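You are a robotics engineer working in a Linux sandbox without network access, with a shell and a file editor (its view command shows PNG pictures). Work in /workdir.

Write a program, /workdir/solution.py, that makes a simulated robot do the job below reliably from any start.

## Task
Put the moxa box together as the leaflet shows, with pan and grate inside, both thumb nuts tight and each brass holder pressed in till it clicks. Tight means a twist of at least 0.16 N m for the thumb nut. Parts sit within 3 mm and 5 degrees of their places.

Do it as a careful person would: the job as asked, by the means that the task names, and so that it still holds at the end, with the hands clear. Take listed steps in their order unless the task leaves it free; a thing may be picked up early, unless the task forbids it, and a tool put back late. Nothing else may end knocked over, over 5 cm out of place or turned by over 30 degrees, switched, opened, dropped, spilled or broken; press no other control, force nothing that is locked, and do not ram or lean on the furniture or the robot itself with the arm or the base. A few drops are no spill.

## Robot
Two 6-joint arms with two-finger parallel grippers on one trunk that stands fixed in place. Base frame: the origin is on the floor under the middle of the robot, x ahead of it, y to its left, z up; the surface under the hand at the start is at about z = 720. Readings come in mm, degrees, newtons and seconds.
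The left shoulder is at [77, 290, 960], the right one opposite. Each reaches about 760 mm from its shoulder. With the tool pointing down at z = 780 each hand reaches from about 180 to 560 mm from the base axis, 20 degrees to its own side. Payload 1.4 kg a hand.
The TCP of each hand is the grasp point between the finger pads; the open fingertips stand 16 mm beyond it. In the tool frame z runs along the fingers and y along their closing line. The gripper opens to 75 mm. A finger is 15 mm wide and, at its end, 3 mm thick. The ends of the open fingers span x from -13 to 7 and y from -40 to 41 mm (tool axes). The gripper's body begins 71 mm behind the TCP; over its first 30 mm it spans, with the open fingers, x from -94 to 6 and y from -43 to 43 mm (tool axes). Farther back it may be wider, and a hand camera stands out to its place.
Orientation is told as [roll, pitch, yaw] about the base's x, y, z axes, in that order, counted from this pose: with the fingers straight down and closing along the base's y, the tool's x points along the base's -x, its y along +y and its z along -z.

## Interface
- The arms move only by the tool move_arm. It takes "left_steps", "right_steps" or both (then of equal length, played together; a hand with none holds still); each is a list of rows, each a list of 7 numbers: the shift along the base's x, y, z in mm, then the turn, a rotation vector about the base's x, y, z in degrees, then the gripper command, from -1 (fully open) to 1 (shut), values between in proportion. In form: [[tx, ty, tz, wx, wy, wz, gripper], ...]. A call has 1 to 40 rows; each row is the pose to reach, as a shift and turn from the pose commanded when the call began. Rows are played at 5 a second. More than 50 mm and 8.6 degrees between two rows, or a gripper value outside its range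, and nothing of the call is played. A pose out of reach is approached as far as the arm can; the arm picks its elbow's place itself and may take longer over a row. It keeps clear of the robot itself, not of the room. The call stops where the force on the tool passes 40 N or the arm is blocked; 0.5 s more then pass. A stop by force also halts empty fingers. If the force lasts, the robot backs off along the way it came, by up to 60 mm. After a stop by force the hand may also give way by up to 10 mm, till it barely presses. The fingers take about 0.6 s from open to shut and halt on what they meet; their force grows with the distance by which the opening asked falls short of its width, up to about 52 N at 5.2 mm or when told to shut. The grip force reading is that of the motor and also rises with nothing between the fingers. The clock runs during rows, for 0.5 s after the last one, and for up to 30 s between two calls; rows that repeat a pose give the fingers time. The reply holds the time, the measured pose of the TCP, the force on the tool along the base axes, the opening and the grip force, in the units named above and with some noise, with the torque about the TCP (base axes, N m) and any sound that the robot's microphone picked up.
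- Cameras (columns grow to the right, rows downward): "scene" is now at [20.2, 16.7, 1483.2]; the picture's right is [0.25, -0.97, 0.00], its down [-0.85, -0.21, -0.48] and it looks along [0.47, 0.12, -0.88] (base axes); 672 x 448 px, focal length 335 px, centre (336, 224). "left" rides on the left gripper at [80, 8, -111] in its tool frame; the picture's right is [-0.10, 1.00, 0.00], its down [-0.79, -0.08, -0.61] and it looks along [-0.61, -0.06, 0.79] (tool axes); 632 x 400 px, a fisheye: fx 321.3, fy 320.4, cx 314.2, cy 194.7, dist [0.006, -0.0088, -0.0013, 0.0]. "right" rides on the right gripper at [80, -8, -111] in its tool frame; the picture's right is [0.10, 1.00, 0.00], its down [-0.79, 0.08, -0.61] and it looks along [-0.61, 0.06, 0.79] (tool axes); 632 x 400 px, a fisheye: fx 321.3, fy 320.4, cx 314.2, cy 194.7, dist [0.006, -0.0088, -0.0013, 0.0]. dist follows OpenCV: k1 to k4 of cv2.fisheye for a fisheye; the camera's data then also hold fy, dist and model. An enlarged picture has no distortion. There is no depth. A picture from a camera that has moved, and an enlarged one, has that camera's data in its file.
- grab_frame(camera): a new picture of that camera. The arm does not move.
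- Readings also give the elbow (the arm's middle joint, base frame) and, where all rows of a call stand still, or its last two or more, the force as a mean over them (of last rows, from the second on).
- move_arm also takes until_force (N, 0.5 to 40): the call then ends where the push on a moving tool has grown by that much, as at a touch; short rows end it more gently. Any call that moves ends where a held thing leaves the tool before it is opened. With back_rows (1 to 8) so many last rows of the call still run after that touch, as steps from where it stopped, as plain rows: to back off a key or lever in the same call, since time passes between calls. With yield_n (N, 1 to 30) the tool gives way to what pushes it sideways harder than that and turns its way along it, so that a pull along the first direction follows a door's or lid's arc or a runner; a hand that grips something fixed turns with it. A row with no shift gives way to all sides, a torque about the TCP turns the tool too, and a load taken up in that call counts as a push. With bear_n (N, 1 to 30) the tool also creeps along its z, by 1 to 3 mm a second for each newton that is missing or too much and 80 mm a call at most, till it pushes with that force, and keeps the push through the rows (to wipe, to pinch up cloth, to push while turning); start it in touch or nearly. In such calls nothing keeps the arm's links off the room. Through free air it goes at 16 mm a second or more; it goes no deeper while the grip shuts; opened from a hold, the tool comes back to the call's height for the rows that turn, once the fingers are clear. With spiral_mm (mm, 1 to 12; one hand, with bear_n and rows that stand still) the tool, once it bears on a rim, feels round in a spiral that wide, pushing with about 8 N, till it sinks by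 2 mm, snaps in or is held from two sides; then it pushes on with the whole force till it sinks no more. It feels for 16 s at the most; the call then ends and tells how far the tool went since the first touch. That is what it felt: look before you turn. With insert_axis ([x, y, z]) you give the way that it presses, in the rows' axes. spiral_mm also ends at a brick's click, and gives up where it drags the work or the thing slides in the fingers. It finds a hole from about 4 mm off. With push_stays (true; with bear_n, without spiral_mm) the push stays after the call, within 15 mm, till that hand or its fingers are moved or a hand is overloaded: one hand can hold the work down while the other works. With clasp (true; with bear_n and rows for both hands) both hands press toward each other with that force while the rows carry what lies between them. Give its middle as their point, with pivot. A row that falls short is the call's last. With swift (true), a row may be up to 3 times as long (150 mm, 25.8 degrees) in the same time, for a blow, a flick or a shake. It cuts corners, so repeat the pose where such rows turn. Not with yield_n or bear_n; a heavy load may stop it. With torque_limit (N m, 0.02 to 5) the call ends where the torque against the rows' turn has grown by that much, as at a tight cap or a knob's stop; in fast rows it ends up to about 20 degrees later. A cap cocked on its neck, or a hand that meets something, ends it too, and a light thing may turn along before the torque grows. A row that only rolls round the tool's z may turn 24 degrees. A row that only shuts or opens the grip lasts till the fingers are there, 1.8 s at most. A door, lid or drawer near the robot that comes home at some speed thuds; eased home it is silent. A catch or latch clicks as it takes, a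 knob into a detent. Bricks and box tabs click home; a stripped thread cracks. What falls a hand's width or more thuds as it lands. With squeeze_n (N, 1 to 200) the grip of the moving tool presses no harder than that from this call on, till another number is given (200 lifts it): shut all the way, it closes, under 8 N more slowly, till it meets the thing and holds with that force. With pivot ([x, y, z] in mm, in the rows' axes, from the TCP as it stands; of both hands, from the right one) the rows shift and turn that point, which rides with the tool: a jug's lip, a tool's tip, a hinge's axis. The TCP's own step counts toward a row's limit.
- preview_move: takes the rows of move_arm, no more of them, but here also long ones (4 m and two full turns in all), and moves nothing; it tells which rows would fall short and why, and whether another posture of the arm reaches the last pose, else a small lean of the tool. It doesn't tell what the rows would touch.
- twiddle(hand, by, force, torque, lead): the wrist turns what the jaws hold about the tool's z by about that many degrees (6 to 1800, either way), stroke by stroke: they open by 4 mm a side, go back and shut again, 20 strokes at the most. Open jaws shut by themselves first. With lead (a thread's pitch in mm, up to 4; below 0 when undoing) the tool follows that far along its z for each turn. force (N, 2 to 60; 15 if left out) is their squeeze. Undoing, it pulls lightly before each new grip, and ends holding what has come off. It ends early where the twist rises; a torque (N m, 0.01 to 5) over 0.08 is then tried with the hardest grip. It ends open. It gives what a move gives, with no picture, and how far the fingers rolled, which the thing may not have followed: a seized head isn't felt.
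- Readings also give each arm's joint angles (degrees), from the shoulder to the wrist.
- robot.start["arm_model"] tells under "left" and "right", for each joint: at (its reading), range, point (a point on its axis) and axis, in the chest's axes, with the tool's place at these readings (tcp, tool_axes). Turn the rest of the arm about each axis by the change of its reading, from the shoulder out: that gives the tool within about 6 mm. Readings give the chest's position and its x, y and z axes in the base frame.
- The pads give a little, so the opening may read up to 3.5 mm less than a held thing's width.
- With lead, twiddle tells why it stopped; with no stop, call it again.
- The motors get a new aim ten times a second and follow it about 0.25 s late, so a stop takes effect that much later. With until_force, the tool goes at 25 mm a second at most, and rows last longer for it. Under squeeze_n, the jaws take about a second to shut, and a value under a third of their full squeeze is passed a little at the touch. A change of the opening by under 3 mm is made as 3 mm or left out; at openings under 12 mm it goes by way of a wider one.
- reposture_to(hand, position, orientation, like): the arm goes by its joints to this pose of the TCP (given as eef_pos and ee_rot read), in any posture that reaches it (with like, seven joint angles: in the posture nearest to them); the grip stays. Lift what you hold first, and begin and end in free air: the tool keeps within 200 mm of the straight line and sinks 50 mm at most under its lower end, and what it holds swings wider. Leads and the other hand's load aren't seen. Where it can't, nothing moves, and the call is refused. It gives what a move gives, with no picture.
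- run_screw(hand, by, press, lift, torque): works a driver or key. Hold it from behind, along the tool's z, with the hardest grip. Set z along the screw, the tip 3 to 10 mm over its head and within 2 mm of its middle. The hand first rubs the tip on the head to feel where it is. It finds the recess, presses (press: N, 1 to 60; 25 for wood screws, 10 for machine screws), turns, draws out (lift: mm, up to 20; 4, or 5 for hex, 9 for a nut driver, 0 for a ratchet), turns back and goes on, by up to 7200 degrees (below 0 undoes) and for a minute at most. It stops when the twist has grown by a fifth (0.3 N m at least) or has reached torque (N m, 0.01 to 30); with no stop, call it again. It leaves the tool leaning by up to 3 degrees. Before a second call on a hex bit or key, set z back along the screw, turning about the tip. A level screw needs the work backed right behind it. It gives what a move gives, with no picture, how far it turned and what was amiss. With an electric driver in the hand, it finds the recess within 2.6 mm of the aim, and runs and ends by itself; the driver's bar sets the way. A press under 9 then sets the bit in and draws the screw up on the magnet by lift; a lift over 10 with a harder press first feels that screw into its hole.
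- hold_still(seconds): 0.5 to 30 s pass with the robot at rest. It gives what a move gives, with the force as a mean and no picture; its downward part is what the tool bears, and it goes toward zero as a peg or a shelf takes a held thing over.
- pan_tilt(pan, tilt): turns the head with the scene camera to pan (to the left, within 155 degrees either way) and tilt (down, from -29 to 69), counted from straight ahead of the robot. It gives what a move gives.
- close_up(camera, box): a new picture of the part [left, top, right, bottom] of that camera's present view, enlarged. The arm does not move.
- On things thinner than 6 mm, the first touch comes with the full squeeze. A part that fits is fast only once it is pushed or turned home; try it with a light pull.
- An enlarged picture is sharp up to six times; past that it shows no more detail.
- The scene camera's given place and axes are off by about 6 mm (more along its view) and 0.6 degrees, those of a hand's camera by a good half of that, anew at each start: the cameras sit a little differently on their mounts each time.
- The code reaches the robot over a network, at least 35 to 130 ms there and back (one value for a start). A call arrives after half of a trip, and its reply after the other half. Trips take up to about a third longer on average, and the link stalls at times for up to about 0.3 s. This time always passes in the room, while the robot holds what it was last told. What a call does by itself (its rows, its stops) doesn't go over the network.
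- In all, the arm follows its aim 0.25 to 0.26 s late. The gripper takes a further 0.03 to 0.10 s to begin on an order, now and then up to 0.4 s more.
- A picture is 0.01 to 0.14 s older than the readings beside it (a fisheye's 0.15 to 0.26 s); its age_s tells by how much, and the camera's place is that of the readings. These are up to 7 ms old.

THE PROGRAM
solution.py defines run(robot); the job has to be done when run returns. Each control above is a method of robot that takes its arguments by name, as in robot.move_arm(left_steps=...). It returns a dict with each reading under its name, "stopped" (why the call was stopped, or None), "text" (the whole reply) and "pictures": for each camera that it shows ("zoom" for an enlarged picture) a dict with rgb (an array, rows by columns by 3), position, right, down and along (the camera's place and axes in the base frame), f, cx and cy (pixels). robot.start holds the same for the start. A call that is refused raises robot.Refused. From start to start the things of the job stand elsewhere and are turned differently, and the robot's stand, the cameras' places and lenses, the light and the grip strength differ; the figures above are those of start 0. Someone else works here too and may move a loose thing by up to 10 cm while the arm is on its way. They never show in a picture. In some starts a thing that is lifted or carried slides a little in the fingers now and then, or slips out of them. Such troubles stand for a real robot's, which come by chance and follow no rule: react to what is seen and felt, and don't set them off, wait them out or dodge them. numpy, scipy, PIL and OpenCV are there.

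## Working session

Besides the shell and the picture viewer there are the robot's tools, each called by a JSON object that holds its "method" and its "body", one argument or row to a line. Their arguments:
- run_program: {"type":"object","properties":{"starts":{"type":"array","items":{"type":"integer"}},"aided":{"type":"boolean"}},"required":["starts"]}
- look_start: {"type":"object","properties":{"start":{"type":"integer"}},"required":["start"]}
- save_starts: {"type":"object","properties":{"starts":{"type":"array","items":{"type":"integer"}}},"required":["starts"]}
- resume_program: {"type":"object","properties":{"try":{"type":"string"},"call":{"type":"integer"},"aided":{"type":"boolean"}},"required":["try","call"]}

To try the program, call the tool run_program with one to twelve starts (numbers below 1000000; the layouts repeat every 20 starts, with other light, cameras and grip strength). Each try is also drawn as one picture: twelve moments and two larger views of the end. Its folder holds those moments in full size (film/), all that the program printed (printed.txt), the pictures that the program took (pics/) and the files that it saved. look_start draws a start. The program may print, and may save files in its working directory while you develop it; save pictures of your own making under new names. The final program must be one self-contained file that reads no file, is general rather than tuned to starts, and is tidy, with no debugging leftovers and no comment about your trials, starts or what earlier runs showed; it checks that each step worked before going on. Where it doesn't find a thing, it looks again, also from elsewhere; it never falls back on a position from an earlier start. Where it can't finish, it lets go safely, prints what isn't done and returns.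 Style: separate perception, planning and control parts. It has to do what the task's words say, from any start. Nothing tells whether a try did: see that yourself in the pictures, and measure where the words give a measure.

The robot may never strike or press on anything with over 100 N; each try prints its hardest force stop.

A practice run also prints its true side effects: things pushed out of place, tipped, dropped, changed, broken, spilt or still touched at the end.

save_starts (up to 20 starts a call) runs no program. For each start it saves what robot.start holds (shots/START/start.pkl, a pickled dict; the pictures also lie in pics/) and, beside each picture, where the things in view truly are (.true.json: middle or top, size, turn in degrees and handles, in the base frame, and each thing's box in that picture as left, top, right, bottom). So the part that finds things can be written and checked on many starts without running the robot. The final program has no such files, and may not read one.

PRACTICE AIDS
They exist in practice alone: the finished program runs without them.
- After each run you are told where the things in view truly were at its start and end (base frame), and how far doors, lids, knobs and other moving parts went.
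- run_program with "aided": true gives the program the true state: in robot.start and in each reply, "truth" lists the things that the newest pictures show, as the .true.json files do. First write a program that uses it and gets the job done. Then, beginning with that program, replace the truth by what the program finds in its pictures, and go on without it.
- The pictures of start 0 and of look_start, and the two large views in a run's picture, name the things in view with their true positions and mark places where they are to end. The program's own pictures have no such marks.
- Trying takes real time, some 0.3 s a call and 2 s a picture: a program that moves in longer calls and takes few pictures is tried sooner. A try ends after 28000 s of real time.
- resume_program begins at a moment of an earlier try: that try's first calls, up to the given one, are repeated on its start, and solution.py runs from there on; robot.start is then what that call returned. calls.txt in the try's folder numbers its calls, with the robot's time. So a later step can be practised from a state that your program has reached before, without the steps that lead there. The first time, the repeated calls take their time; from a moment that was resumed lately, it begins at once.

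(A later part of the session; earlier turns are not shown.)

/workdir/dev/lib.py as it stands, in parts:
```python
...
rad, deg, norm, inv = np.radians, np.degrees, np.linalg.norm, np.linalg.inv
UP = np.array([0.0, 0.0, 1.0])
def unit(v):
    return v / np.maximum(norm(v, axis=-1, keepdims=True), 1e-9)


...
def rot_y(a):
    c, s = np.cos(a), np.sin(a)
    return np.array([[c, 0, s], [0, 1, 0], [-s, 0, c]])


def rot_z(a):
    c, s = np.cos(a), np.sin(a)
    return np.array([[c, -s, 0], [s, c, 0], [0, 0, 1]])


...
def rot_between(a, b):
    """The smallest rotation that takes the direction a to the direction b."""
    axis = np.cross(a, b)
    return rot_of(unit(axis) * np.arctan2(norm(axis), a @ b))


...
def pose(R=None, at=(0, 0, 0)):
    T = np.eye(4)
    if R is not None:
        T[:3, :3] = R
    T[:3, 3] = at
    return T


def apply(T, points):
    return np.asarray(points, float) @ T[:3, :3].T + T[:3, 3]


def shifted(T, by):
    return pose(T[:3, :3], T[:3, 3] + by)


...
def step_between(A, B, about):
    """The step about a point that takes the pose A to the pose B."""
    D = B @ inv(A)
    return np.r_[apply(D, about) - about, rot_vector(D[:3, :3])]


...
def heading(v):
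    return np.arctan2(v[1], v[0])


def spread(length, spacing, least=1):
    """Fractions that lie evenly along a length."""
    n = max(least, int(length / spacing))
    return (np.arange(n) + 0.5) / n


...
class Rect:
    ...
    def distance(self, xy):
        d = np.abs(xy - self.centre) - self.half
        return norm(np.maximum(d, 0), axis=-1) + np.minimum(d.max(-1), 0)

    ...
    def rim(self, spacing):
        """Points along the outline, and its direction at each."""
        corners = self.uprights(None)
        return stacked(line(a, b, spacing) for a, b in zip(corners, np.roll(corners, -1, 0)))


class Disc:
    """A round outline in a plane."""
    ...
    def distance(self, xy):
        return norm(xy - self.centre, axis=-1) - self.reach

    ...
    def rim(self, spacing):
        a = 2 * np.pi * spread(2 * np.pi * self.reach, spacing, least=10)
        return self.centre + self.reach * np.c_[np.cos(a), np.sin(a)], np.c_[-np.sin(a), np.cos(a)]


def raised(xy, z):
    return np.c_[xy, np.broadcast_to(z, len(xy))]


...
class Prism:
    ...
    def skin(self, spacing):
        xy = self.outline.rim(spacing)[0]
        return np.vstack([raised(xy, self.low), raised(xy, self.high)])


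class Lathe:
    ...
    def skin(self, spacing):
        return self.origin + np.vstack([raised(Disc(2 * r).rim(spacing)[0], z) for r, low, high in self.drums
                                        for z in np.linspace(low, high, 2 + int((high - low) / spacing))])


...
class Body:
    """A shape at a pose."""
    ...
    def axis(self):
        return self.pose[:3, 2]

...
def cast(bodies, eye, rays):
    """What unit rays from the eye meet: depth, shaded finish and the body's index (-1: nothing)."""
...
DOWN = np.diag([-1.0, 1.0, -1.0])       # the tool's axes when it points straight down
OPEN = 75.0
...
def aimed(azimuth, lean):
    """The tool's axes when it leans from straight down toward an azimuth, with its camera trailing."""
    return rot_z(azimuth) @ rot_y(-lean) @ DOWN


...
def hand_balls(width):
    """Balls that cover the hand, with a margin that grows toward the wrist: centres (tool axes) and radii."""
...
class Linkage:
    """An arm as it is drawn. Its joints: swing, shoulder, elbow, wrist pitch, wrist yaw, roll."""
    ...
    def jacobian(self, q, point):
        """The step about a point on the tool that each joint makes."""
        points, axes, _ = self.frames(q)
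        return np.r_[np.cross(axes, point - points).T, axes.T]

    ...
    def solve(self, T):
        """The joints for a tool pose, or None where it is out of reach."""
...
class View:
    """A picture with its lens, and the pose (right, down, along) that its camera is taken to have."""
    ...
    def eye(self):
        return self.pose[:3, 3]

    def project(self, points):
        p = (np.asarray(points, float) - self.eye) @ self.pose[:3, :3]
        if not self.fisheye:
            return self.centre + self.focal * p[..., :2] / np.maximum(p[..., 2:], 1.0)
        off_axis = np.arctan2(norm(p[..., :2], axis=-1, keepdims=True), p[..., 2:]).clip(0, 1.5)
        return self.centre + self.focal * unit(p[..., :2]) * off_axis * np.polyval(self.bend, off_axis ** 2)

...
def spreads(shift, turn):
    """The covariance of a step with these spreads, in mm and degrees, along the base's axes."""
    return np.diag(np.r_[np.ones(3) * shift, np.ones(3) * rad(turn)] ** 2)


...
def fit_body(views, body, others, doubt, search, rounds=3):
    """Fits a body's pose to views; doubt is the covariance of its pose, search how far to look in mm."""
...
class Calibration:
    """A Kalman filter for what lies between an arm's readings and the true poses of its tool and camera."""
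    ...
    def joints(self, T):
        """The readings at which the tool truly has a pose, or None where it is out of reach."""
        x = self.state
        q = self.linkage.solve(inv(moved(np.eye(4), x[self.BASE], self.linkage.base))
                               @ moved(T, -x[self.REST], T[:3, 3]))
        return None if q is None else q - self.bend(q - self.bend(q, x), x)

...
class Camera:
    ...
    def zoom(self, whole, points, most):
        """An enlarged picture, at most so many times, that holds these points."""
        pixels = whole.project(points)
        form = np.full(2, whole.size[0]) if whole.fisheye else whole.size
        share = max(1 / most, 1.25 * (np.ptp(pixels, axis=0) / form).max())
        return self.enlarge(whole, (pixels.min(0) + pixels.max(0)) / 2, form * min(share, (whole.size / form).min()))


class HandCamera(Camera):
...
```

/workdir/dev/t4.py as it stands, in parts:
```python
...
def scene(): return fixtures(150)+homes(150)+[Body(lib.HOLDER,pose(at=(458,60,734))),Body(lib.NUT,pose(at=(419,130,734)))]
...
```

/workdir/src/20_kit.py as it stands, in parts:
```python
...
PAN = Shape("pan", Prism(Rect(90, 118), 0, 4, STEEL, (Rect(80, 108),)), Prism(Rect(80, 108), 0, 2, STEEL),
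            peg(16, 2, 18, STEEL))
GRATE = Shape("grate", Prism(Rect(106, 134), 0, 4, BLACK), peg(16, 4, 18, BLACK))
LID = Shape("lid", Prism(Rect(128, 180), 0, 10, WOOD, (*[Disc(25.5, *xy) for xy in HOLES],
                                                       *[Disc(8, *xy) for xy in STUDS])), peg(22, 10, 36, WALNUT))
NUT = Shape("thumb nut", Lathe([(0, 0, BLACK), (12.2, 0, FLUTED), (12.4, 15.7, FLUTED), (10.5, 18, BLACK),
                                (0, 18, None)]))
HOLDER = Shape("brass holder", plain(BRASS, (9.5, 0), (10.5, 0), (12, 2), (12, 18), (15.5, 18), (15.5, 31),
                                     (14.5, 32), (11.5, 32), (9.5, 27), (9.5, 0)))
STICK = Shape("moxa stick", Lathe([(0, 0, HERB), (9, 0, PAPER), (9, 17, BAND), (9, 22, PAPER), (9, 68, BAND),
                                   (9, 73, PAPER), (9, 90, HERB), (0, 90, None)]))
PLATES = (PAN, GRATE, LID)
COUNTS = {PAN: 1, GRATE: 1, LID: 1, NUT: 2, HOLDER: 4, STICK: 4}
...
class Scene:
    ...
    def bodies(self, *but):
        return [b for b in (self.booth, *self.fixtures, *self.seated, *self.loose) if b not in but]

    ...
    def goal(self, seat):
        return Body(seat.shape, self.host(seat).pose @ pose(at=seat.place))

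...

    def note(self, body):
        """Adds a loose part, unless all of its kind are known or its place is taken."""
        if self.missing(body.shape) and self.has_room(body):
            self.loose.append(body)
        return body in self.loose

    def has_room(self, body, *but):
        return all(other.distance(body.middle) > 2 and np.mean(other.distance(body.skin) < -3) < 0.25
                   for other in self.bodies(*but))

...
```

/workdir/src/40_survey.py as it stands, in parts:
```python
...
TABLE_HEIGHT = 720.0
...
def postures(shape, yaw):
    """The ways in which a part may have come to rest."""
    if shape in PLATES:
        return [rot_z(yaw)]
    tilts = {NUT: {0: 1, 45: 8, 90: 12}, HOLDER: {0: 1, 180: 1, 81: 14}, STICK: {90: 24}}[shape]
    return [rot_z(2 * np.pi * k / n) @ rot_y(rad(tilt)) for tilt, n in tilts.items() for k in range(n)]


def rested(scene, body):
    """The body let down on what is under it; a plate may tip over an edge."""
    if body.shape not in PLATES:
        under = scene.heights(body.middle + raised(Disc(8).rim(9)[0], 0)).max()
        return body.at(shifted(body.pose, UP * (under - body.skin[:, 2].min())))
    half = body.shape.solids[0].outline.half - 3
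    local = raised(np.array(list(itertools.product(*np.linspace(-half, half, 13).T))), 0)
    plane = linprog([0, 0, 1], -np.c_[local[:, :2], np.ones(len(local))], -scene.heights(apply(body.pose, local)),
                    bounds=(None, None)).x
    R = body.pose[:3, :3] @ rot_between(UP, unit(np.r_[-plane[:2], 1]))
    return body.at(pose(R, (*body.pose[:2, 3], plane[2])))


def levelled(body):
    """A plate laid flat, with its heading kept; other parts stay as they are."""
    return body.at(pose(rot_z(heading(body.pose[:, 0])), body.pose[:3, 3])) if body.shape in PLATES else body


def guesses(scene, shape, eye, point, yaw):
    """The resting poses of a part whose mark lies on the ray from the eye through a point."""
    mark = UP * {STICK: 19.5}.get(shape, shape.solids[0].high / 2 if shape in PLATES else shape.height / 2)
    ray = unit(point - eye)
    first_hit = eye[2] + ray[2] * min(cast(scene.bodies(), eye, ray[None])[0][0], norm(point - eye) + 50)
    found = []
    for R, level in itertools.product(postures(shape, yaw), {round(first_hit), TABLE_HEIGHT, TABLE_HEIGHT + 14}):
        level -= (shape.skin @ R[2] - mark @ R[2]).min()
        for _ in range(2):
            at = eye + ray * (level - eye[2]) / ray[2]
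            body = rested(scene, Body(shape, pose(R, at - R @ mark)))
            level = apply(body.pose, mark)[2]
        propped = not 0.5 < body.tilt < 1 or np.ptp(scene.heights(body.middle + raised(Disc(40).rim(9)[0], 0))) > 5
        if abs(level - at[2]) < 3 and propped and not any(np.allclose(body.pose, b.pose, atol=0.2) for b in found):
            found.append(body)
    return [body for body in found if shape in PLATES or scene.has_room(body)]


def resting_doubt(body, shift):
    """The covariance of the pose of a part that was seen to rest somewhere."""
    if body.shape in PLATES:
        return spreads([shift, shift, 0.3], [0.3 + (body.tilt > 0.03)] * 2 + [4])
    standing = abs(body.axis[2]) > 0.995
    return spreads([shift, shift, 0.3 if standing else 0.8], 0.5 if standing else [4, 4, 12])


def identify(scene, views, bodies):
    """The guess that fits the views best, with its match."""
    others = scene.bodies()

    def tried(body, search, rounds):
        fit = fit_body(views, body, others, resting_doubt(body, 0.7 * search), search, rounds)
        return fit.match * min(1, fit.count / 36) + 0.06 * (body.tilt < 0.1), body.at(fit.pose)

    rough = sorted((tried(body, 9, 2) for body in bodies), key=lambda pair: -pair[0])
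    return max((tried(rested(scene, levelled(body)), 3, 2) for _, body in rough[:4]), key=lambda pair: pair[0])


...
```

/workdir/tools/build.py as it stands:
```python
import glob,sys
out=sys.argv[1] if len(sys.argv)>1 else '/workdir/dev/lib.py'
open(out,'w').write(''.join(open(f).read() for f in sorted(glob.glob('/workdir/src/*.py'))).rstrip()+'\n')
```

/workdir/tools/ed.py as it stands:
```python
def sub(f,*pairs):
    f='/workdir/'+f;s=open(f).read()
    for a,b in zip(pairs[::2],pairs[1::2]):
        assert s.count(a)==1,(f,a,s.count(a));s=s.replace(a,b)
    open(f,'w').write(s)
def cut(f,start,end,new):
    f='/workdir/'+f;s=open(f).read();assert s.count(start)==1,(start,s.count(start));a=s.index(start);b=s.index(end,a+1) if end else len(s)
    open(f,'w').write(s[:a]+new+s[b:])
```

View /workdir/v/a.png

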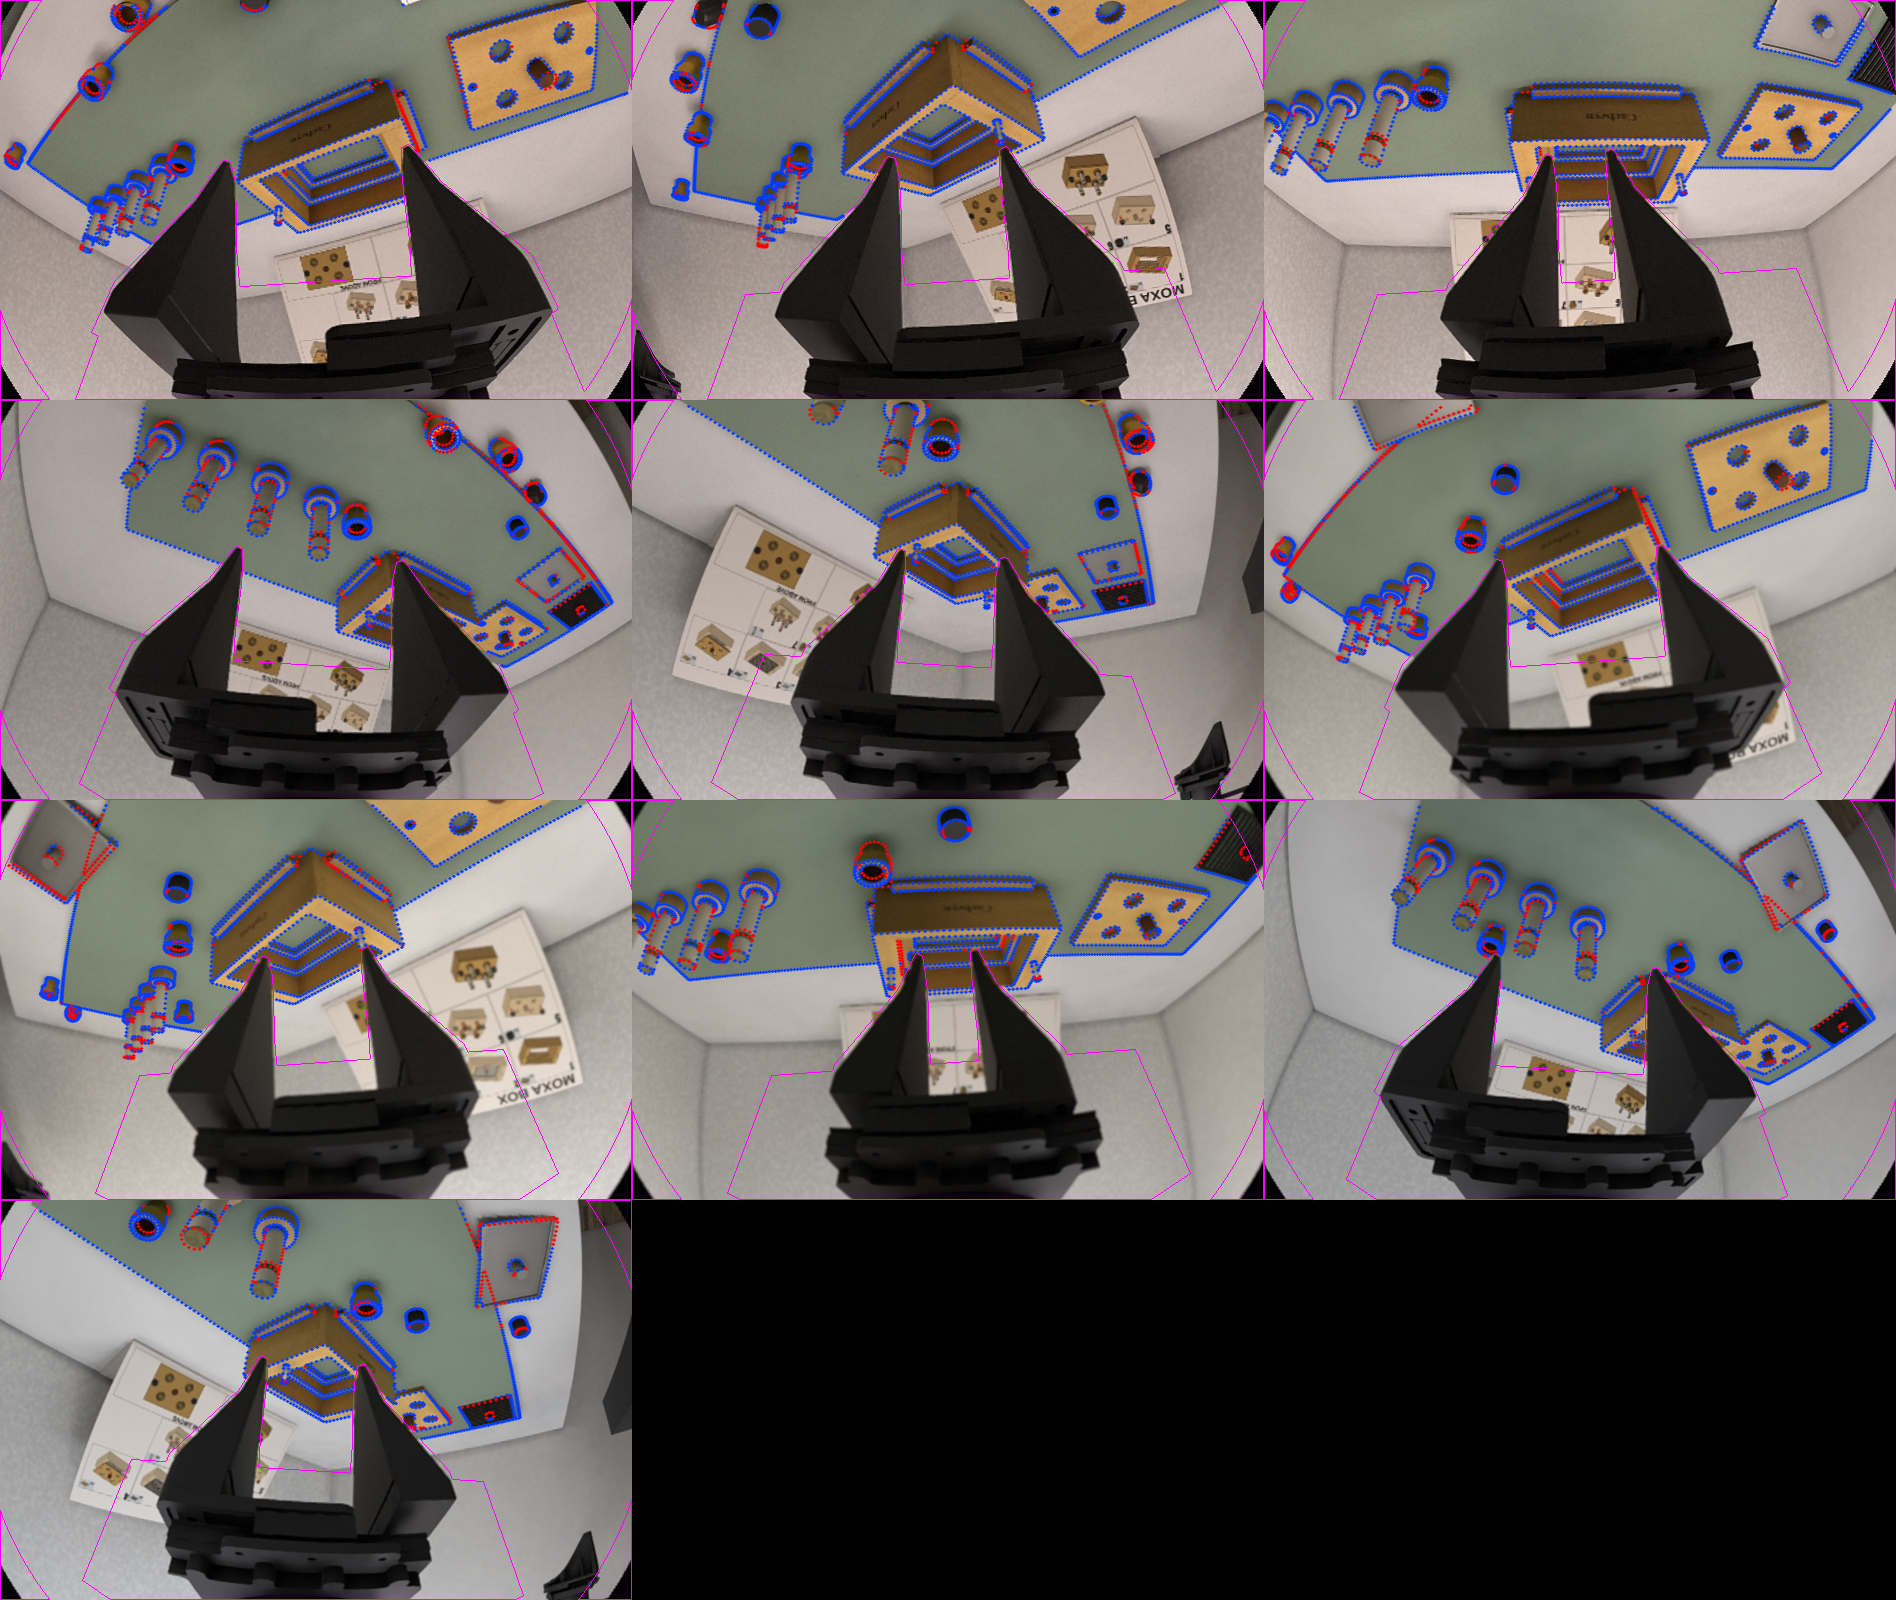

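```bash
cd /workdir; cat > src/45_inspect.py <<'EOF'


# ======================================================================================
# Perception: a close look with a hand's camera
# ======================================================================================

def close_views(camera, whole, *bodies):
    """The view that shows some bodies best: an enlarged one where they are small enough."""
    points = np.vstack([body.skin for body in bodies])
    fits = np.ptp(whole.project(points), axis=0).max() < 0.6 * whole.size[1]
    return [camera.zoom(whole, points, 3)] if fits else [whole]


def find_again(scene, camera, whole, body):
    """A loose part as it shows from close by, or None where it isn't about where it was."""
    views = close_views(camera, whole, body)
    rivals = []
    if body.shape not in PLATES and not scene.stand_of(body):
        rivals = guesses(scene, body.shape, whole.eye, apply(body.pose, mark_of(body.shape)), None, body)
    others = scene.bodies(body)
    seen = [identify(scene, views, group, body) for group in ([body], rivals) if group and not scene.stand_of(body)]
    if len(seen) == 2 and seen[1][0] > seen[0][0] + 0.05:
        body = seen[1][1]
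    elif seen:
        body = seen[0][1]
    shaky = 5 if body.shape in PLATES and body.tilt > 0.03 else 0.3
    fit = fit_body(views, body, others, resting_doubt(body, 3) + spreads([0, 0, 0.8], [shaky, shaky, 0]), 5)
    return body.at(fit.pose) if fit.match > 0.35 and fit.count > 20 else None


def see_held(scene, camera, views, slip):
    """The part in a hand as it shows, or None; it may have slid by about so many mm and degrees."""
    arm = camera.arm
    part, R = arm.load, arm.tool[:3, :3]
    pads = np.eye(6)
    pads[:3, :3] = pads[3:, 3:] = R
    pads[:3, 3:] = np.cross(R.T, part.middle - apply(arm.tool, (0, 0, 9))).T
    doubt = pads @ spreads([slip, 0.4, slip], [0.7, 2 * slip, 0.7]) @ pads.T
    doubt[3:, 3:] += np.outer(part.axis, part.axis) * rad(slip) ** 2
    fit = fit_body(views, part, scene.bodies(), doubt, 2.5 * slip + 0.03 * part.shape.radius, 4)
    return part.at(fit.pose) if fit.match > 0.4 and fit.count > 20 else None
EOF
cat > src/50_planning.py <<'EOF'


# ======================================================================================
# Planning: grips
# ======================================================================================

@dataclass(frozen=True)
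class Handle:
    """A round stretch of a part that the pads can bear on, in heights above the end that is down."""
    width: float
    low: float
    high: float
    tips: tuple                 # how far down the fingertips may go
    squeeze: float = 200        # no limit
    flipped: bool = False       # whether the part's top is the end that is down


HANDLES = {PAN: [Handle(16, 2, 18, (6,))], GRATE: [Handle(16, 4, 18, (7,))], LID: [Handle(22, 10, 36, (15,))],
           NUT: [Handle(24.6, 0, 16, (3.5,)), Handle(24.6, 2, 18, (3.5,), flipped=True)],
           HOLDER: [Handle(31, 18, 32, (20.5, 15)), Handle(24, 14, 31, (17,), flipped=True)],
           STICK: [Handle(18, 0, 90, (62,), 12), Handle(18, 0, 90, (62,), 12, flipped=True)]}
PAD_POINTS = [(-1, 0, 9), (1, 0, 13)]       # where a part's axis may cross the pads (tool axes)
APPROACH_GAP, RELEASE_GAP = 6.0, 4.0        # between an open finger and the part
SPINS = rad(np.arange(0, 360, 15))


@dataclass(eq=False)
class Grip:
    """A way to hold a part."""
    handle: Handle
    hold: np.ndarray            # the part's pose in the tool's axes
    cost: float = 0.0

    def tool(self, part, spin=0.0):
        """The tool's pose at a part, turned about the part's axis."""
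        return part.pose @ pose(rot_z(spin)) @ inv(self.hold)

    def spin_of(self, part, T):
        """The spin that brings the tool nearest to a pose."""
        R = part.pose[:3, :3].T @ T[:3, :3] @ self.hold[:3, :3]
        return np.arctan2(R[1, 0] - R[0, 1], R[0, 0] + R[1, 1])


@functools.cache
def grips(shape):
    """The grips that have the fingers on either side of a part's axis, with enough of it on the pads."""
    found = []
    for handle, pad, lean in itertools.product(HANDLES[shape], PAD_POINTS, range(-65, 71, 5)):
        R = aimed(0, rad(lean))
        end_up = pose(rot_y(np.pi), UP * shape.height) if handle.flipped else np.eye(4)
        for tips in handle.tips:
            drop = -((np.array([(7, 0, 16), (-5, 0, 16)]) - pad) @ R[2]).min()
            T = pose(R, UP * (tips + drop) - R @ pad)
            x, _, z = apply(inv(T), np.outer(np.arange(handle.low, handle.high, 0.5), UP)).T
            bearing = 0.5 * np.sum((x < 6) & (z < 15) & (z > -5) & (x > z - 19.5))
            if bearing >= 4:
                found.append(Grip(handle, inv(end_up @ T), 0.12 * max(0, 10 - bearing) + 0.012 * abs(lean - 25)))
    return found


# ======================================================================================
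# Planning: room and reach
# ======================================================================================

def gaps(points, radii, bodies):
    """How near some balls come to each body that is anywhere near them."""
    middle = points.mean(0)
    reach = norm(points - middle, axis=1).max() + np.max(radii) + 30
    return np.array([np.min(body.distance(points) - radii) for body in bodies if body.distance(middle) < reach] + [99])


def hand_gaps(T, width, bodies):
    centres, radii = hand_balls(round(width))
    return gaps(apply(T, centres), radii, bodies)


def crowding(T, width, bodies):
    """The cost of how near the hand comes to things."""
    room = hand_gaps(T, width, bodies)
    return np.inf if room.min() < 1.2 else 0.1 * np.maximum(8 - room, 0).sum()


def strain(arm, T, rise):
    """The cost of an arm's posture at a tool pose, which it has to leave by rising."""
    q = arm.model.joints(T)
    slack = arm.linkage.slack(q)
    if slack > rad(2):
        slack = min(slack, arm.linkage.slack(arm.model.joints(shifted(T, UP * rise))) + rad(4))
    return np.inf if slack <= rad(2) else 3 * max(0, 1 - slack / rad(25)) ** 2 + 0.25 * (q[4] ** 2 + q[5] ** 2 / 2)


def cheapest(options, further_cost):
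    """The best of (cost, choice) pairs, where a further cost is slow to work out; or (inf, None)."""
    best = (np.inf, None)
    for cost, choice in sorted(options, key=lambda option: option[0]):
        if cost >= best[0]:
            break
        best = min(best, (cost + further_cost(choice), choice), key=lambda option: option[0])
    return best


@dataclass(eq=False)
class Stop:
    """A pose of the hand at which it takes or leaves a part."""
    tool: np.ndarray
    part: Body
    cost: float
    width: float
    obstacles: list

    @functools.cached_property
    def crowding(self):
        return crowding(self.tool, self.width, self.obstacles)


def stops(arm, grip, part, spins, gap, rise, obstacles):
    """The poses in reach at which the hand has a part in a grip, by spin."""
    found = {}
    for k, spin in enumerate(spins):
        T = grip.tool(part, spin)
        cost = strain(arm, T, rise) if T[2, 2] < -0.3 else np.inf
        if cost < np.inf:
            found[k] = Stop(T, part.at(T @ grip.hold), cost, grip.handle.width + 2 * gap, [part, *obstacles])
    return found


def look_rise(part):
    """How far above its grip the hand looks at a part."""
    return 45.0


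def seat_rise(seat):
    """How far above its seat a part is looked at."""
    return seat.depth + {PAN: 42, GRATE: 12}.get(seat.shape, 14)


def seat_stops(scene, arm, grip, seat, spins, *but):
    return stops(arm, grip, scene.goal(seat), spins, RELEASE_GAP, seat_rise(seat), scene.bodies(*but))


def upright_axes(part):
    """The same round part, with its y axis level."""
    return part.at(pose(rot_z(heading(part.axis)) @ rot_y(part.tilt), part.pose[:3, 3]))


@dataclass(eq=False)
class Transfer:
    """An arm takes a part and brings it to its seat or, with no seat, to a better place to take it from."""
    arm: "Arm"
    part: Body
    grip: Grip
    pick: Stop
    drop: Stop
    seat: Seat = None


def direct_transfer(scene, arms, part, seat):
    """The best way to bring a part to its seat in one go, with its cost."""
    start, options = upright_axes(part) if part.shape.round else part, []
    for arm, grip in itertools.product(arms, grips(part.shape)):
        if grip.handle.flipped and part.shape is not STICK:
            continue
        picks = stops(arm, grip, start, SPINS, APPROACH_GAP, look_rise(part), scene.bodies(part))
        drops = seat_stops(scene, arm, grip, seat, SPINS, part) if picks else {}
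        options += [(grip.cost + pick.cost + 1.5 * drop.cost, Transfer(arm, part, grip, pick, drop, seat))
                    for i, pick in picks.items() for k, drop in drops.items()
                    if part.shape.round or (i - k) % (len(SPINS) // 2) == 0]
    return cheapest(options, lambda way: way.pick.crowding + way.drop.crowding)


# ======================================================================================
# Planning: paths
# ======================================================================================

def ramp(arm, a, b, speed=1.0):
    """Joint rows from a to b that start and end gently; speed is a share of the fastest."""
    probes = [arm.linkage.tool(a + t * (b - a)) for t in np.linspace(0, 1, 7)]
    steps = np.array([step_between(A, B, A[:3, 3]) for A, B in zip(probes, probes[1:])])
    rows = 6 * max(norm(steps[:, :3], axis=1).max() / 45, norm(steps[:, 3:], axis=1).max() / rad(8)) / speed
    pace = np.ones(int(np.ceil(rows)) + 1)
    pace[[0, -1]] = 0.5
    return [a + t * (b - a) for t in np.cumsum(pace) / pace.sum()]


def room_at(arm, q, width, bodies):
    """How far the hand, and what it holds, are from the nearest thing."""
    T = arm.model.tool(q)
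    room = hand_gaps(T, width, bodies).min()
    return min(room, gaps(apply(T, arm.held.skin), 0, bodies).min()) if arm.held else room


def lifted(arm, q, height):
    """The joints with the tool raised to a height, and drawn in where the arm's reach ends."""
    T = arm.model.tool(q)
    inward = unit((arm.linkage.base - T[:3, 3]) * [1, 1, 0])
    for back in range(0, 121, 15):
        raised_q = arm.model.joints(shifted(T, UP * max(height - T[2, 3], 0) + back * inward))
        if arm.linkage.slack(raised_q) > rad(-4):
            return raised_q
    return q


def route(arm, goal, width, bodies):
    """The corners of the lowest clear path to some joints, or of the clearest."""
    start, best = arm.joints, (-np.inf, None)
    wanted = min(22, *(room_at(arm, q, width, bodies) - 3 for q in (start, goal)))
    lowest = min(arm.model.tool(q)[2, 3] for q in (start, goal))
    for height in lowest + np.arange(0, 280, 30):
        corners = [start, lifted(arm, start, height), lifted(arm, goal, height), goal]
        room = np.inf
        for leg, (a, b) in enumerate(zip(corners, corners[1:])):
            for t in spread(norm(b - a), 0.04):
                needed = wanted if leg != 1 else min(22, wanted + 100 * norm(b - a) * min(t, 1 - t))
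                room = min(room, room_at(arm, a + t * (b - a), width, bodies) - needed)
        best = max(best, (room, corners[1:]), key=lambda option: option[0])
        if room >= 0:
            break
    return best[1]


def parking(scene, side):
    """Where a hand waits, out of the other's way and of the head's view."""
    y = scene.pose[1, 3] if scene else 120.0
    return pose(aimed(rad(20), rad(10)), (230, y + 330, 1030)) if side == "left" else \
        pose(aimed(rad(-10), rad(10)), (230, y - 490, 1030))
EOF
cat > src/60_control.py <<'EOF'


# ======================================================================================
# Control: one arm
# ======================================================================================

class Mishap(Exception):
    """A step didn't work; the job looks again and goes on from what it then finds."""


class Arm:
    """Moves an arm to true poses, allowing for its soft, sticky joints."""
    DITHER = rad([1.0, 0, 0, 0, 1, 1])      # frees the joints that a descent doesn't move
    PECK = [(12, 1), (12, -1), (10, 0.8), (8, -0.6), (6, 0.5), (4, -0.3), (2, 0.1), (0, 0)]

    def __init__(self, robot, side):
        self.robot, self.side, self.linkage = robot, side, Linkage(side)
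        self.read(robot.start)
        self.commanded, self.opening = self.joints, self.width
        self.lag = np.zeros(6)      # the command less the reading, at the end of a descent
        self.grip = self.held = None        # how it holds a part, and that part in the tool's axes
        self.model = Calibration(self.linkage,
                                 inv(self.linkage.tool(self.joints)) @ View(robot.start["pictures"][side]).given)
        self.camera = HandCamera(robot, self)

    def read(self, reply):
        R = Rotation.from_euler("xyz", reply[self.side + "_ee_rot"], degrees=True).as_matrix() @ DOWN
        self.joints = self.linkage.solve(pose(R, reply[self.side + "_eef_pos"]))
        self.width, self.reply = reply[self.side + "_width"], reply

    @property
    def tool(self):
        return self.model.tool(self.joints)

    @property
    def load(self):
        """The held part, where it now is."""
        return self.held and self.held.at(self.tool @ self.held.pose)

    def play(self, path, opening=None, **options):
        """Commands rows of joints. Returns why the robot stopped them, or None."""
        self.opening = self.opening if opening is None else min(opening, OPEN)
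        for first in range(0, len(path), 40):
            origin, chunk = self.linkage.tool(self.commanded), path[first:first + 40]
            steps = [step_between(origin, self.linkage.tool(q), origin[:3, 3]) for q in chunk]
            rows = [[*map(float, np.r_[step[:3], deg(step[3:]), 1 - 2 * self.opening / OPEN])] for step in steps]
            self.read(self.robot.move_arm(**{self.side + "_steps": rows}, **options))
            self.commanded = self.joints if self.reply["stopped"] else chunk[-1]
            if self.reply["stopped"]:
                return self.reply["stopped"]
        return None

    def run(self, path, opening=None, **options):
        """Plays rows that nothing should stop."""
        stopped = self.play(path, opening, **options)
        if stopped:
            raise Mishap(f"the {self.side} arm was stopped: {stopped}")

    def through(self, corners, speed=1.0):
        """Rows from the present command through these joints."""
        corners = [self.commanded, *corners]
        return [q for a, b in zip(corners, corners[1:]) if norm(b - a) > 1e-4 for q in ramp(self, a, b, speed)]

    def command(self, T):
        """The command that brings the tool down to a true pose."""
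        q = self.model.joints(T)
        if q is None:
            raise Mishap(f"a pose is out of the {self.side} arm's reach")
        return q + self.lag

    def travel(self, T, bodies, opening=None):
        """Goes to a pose by a clear path, and comes to rest."""
        width = max(self.width, opening or 0)
        path = self.through(route(self, self.command(T) - self.lag, width, bodies))
        self.run([*path, *[path[-1] if path else self.commanded] * 2], opening)

    def rise(self, by, speed=0.25):
        """Goes straight up from where the tool is."""
        T, start = self.tool, self.joints
        level = start + (self.commanded - start) * (self.DITHER > 0)
        heights = by * np.arange(1, 9) / 8
        path = [lifted(self, start, T[2, 3] + height) - start + level for height in heights]
        self.run([*self.through(path[:1])[:-1], *path[::max(1, int(45 * speed * 8 / by))], path[-1], path[-1]])

    def settle(self, T, point, tolerance=0.6, tries=4):
        """Comes down on a pose from just above it, till a point that rides with the tool is true."""
        for _ in range(tries):
            path = [self.command(shifted(T, UP * height)) + share * self.DITHER for height, share in self.PECK]
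            self.run(self.through(path[:1], 0.5)[:-1] + path)
            error = step_between(self.tool, T, point)
            self.lag = self.lag + 0.8 * (self.command(T) - self.lag - self.joints)
            if max(norm(error[:2]), abs(error[2]) / 2, 60 * norm(error[3:])) < tolerance:
                break
        return error

    def descend(self, T, depth, step=3.0):
        """Rows that go straight down from a pose."""
        count = int(np.ceil(depth / step))
        return [self.command(shifted(T, -UP * depth * (k + 1) / count)) for k in range(count)]

    def pushing(self, q, point, wrench):
        """The command that makes the tool push and twist (N, N mm) at a point, where it is held at q."""
        return q + self.linkage.jacobian(q, point).T @ wrench / self.linkage.STIFFNESS

    def shut(self, squeeze):
        self.run([self.commanded] * (3 if squeeze > 100 else 7), 0.0, squeeze_n=squeeze)

    def open(self, opening):
        self.held = self.grip = None
        self.run([self.commanded] * 3, opening)
EOF
cat > /tmp/e.py <<'EOF'
import sys; sys.path.insert(0,'/workdir/tools')
from ed import *
sub('src/20_kit.py','''    def note(self''','''    def stand_of(self, body):
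        """The stand that a stick is in, or None."""
        return next((stand for stand in self.stands if body.distance(stand.middle) < 0), None)

    def note(self''')
cut('src/40_survey.py','def rested(scene, body):','def levelled','''def rested(scene, body, *but):
    """The body let down on what is under it; a plate may tip over an edge."""
    if body.shape not in PLATES:
        under = scene.heights(body.middle + raised(Disc(8).rim(9)[0], 0), *but).max()
        return body.at(shifted(body.pose, UP * (under - body.skin[:, 2].min())))
    half = body.shape.solids[0].outline.half - 3
    local = raised(np.array(list(itertools.product(*np.linspace(-half, half, 13).T))), 0)
    under = scene.heights(apply(body.pose, local), *but)
    plane = linprog([0, 0, 1], -np.c_[local[:, :2], np.ones(len(local))], -under, bounds=(None, None)).x
    R = body.pose[:3, :3] @ rot_between(UP, unit(np.r_[-plane[:2], 1]))
    return body.at(pose(R, (*body.pose[:2, 3], plane[2])))


''')
cut('src/40_survey.py','def guesses(','def resting_doubt','''def mark_of(shape):
    """The point in a shape that its colour marks."""
    return UP * {STICK: 19.5}.get(shape, shape.solids[0].high / 2 if shape in PLATES else shape.height / 2)


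def guesses(scene, shape, eye, point, yaw, *but):
    """The resting poses of a part whose mark lies on the ray from the eye through a point."""
    mark, ray, found = mark_of(shape), unit(point - eye), []
    first_hit = eye[2] + ray[2] * min(cast(scene.bodies(*but), eye, ray[None])[0][0], norm(point - eye) + 50)
    for R, level in itertools.product(postures(shape, yaw), {round(first_hit), TABLE_HEIGHT, TABLE_HEIGHT + 14}):
        level -= (shape.skin @ R[2] - mark @ R[2]).min()
        for _ in range(2):
            at = eye + ray * (level - eye[2]) / ray[2]
            body = rested(scene, Body(shape, pose(R, at - R @ mark)), *but)
            level = apply(body.pose, mark)[2]
        steady = not 0.5 < body.tilt < 1 or np.ptp(scene.heights(body.middle + raised(Disc(40).rim(9)[0], 0), *but)) > 5
        if abs(level - at[2]) < 3 and steady and not any(np.allclose(body.pose, b.pose, atol=0.2) for b in found):
            found.append(body)
    return [body for body in found if shape in PLATES or scene.has_room(body, *but)]


''')
sub('src/40_survey.py','def identify(scene, views, bodies):','def identify(scene, views, bodies, *but):','''    others = scene.bodies()

    def tried''','''    others = scene.bodies(*but)

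    def tried''','tried(rested(scene, levelled(body)), 3, 2)','tried(rested(scene, levelled(body), *but), 3, 2)')
EOF
python3 /tmp/e.py; python3 tools/build.py
cat > dev/u14.py <<'EOF'
from fake import *
class PArm:
    def __init__(s,side): s.side=side;s.linkage=Linkage(side);s.model=Calibration(s.linkage,np.eye(4));s.held=None
def truth_scene(n):
    d=json.load(open(f'shots/{n}/pics/000_scene.true.json')) if 0 else None
import glob
print(glob.glob('shots/0/pics/*'))
a=PArm('left');T=pose(aimed(0,.5),(500,100,800));t=time.time()
for i in range(1000): a.model.joints(T)
print(time.time()-t);t=time.time()
for i in range(1000): a.linkage.solve(T)
print(time.time()-t)
for s in COUNTS: print(s.name,len(grips(s)))
EOF
python3 dev/u14.py; head -c 900 shots/1/pics/*scene.true.json
```

```text
['shots/0/pics/000_scene.png', 'shots/0/pics/000_left.json', 'shots/0/pics/000_left.png', 'shots/0/pics/000_scene.json', 'shots/0/pics/000_scene.true.json', 'shots/0/pics/000_right.true.json', 'shots/0/pics/000_right.png', 'shots/0/pics/000_left.true.json', 'shots/0/pics/000_right.json']
0.25014472007751465
0.0408785343170166
pan 56
grate 56
lid 56
thumb nut 112
brass holder 168
moxa stick 112
{"time_s": 0.0, "things": [{"name": "ash pan", "centre": [388.0, 340.0, 743.0], "size": [118.0, 90.0, 18.0], "yaw": -90.0, "tilt": 0, "foot_top_z": [734.0, 752.0], "box": [201, 213, 256, 251]}, {"name": "ember grate", "centre": [393.0, 500.0, 743.0], "size": [134.0, 106.0, 18.0], "yaw": -90.0, "tilt": 0, "foot_top_z": [734.0, 752.0], "box": [136, 200, 202, 243]}, {"name": "moxa box lid", "centre": [543.0, 400.0, 752.0], "size": [180.0, 128.0, 36.0], "yaw": -90.0, "tilt": 0, "foot_top_z": [734.0, 770.0], "box": [186, 157, 256, 203]}, {"name": "moxa stick", "centre": [478.0, -55.0, 779.0], "size": [18.0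, 18.0, 90.0], "yaw": -90.0, "tilt": 0, "foot_top_z": [734.0, 824.0], "box": [387, 202, 399, 224]}, {"name": "moxa stick", "centre": [478.0, -118.0, 779.0], "size": [18.0, 18.0, 90.0], "yaw": -90.0, "tilt": 0, "foot_top_z": [734.0, 824.0], "box": [412, 205, 426, 228]}, {"name": "moxa stick",
```

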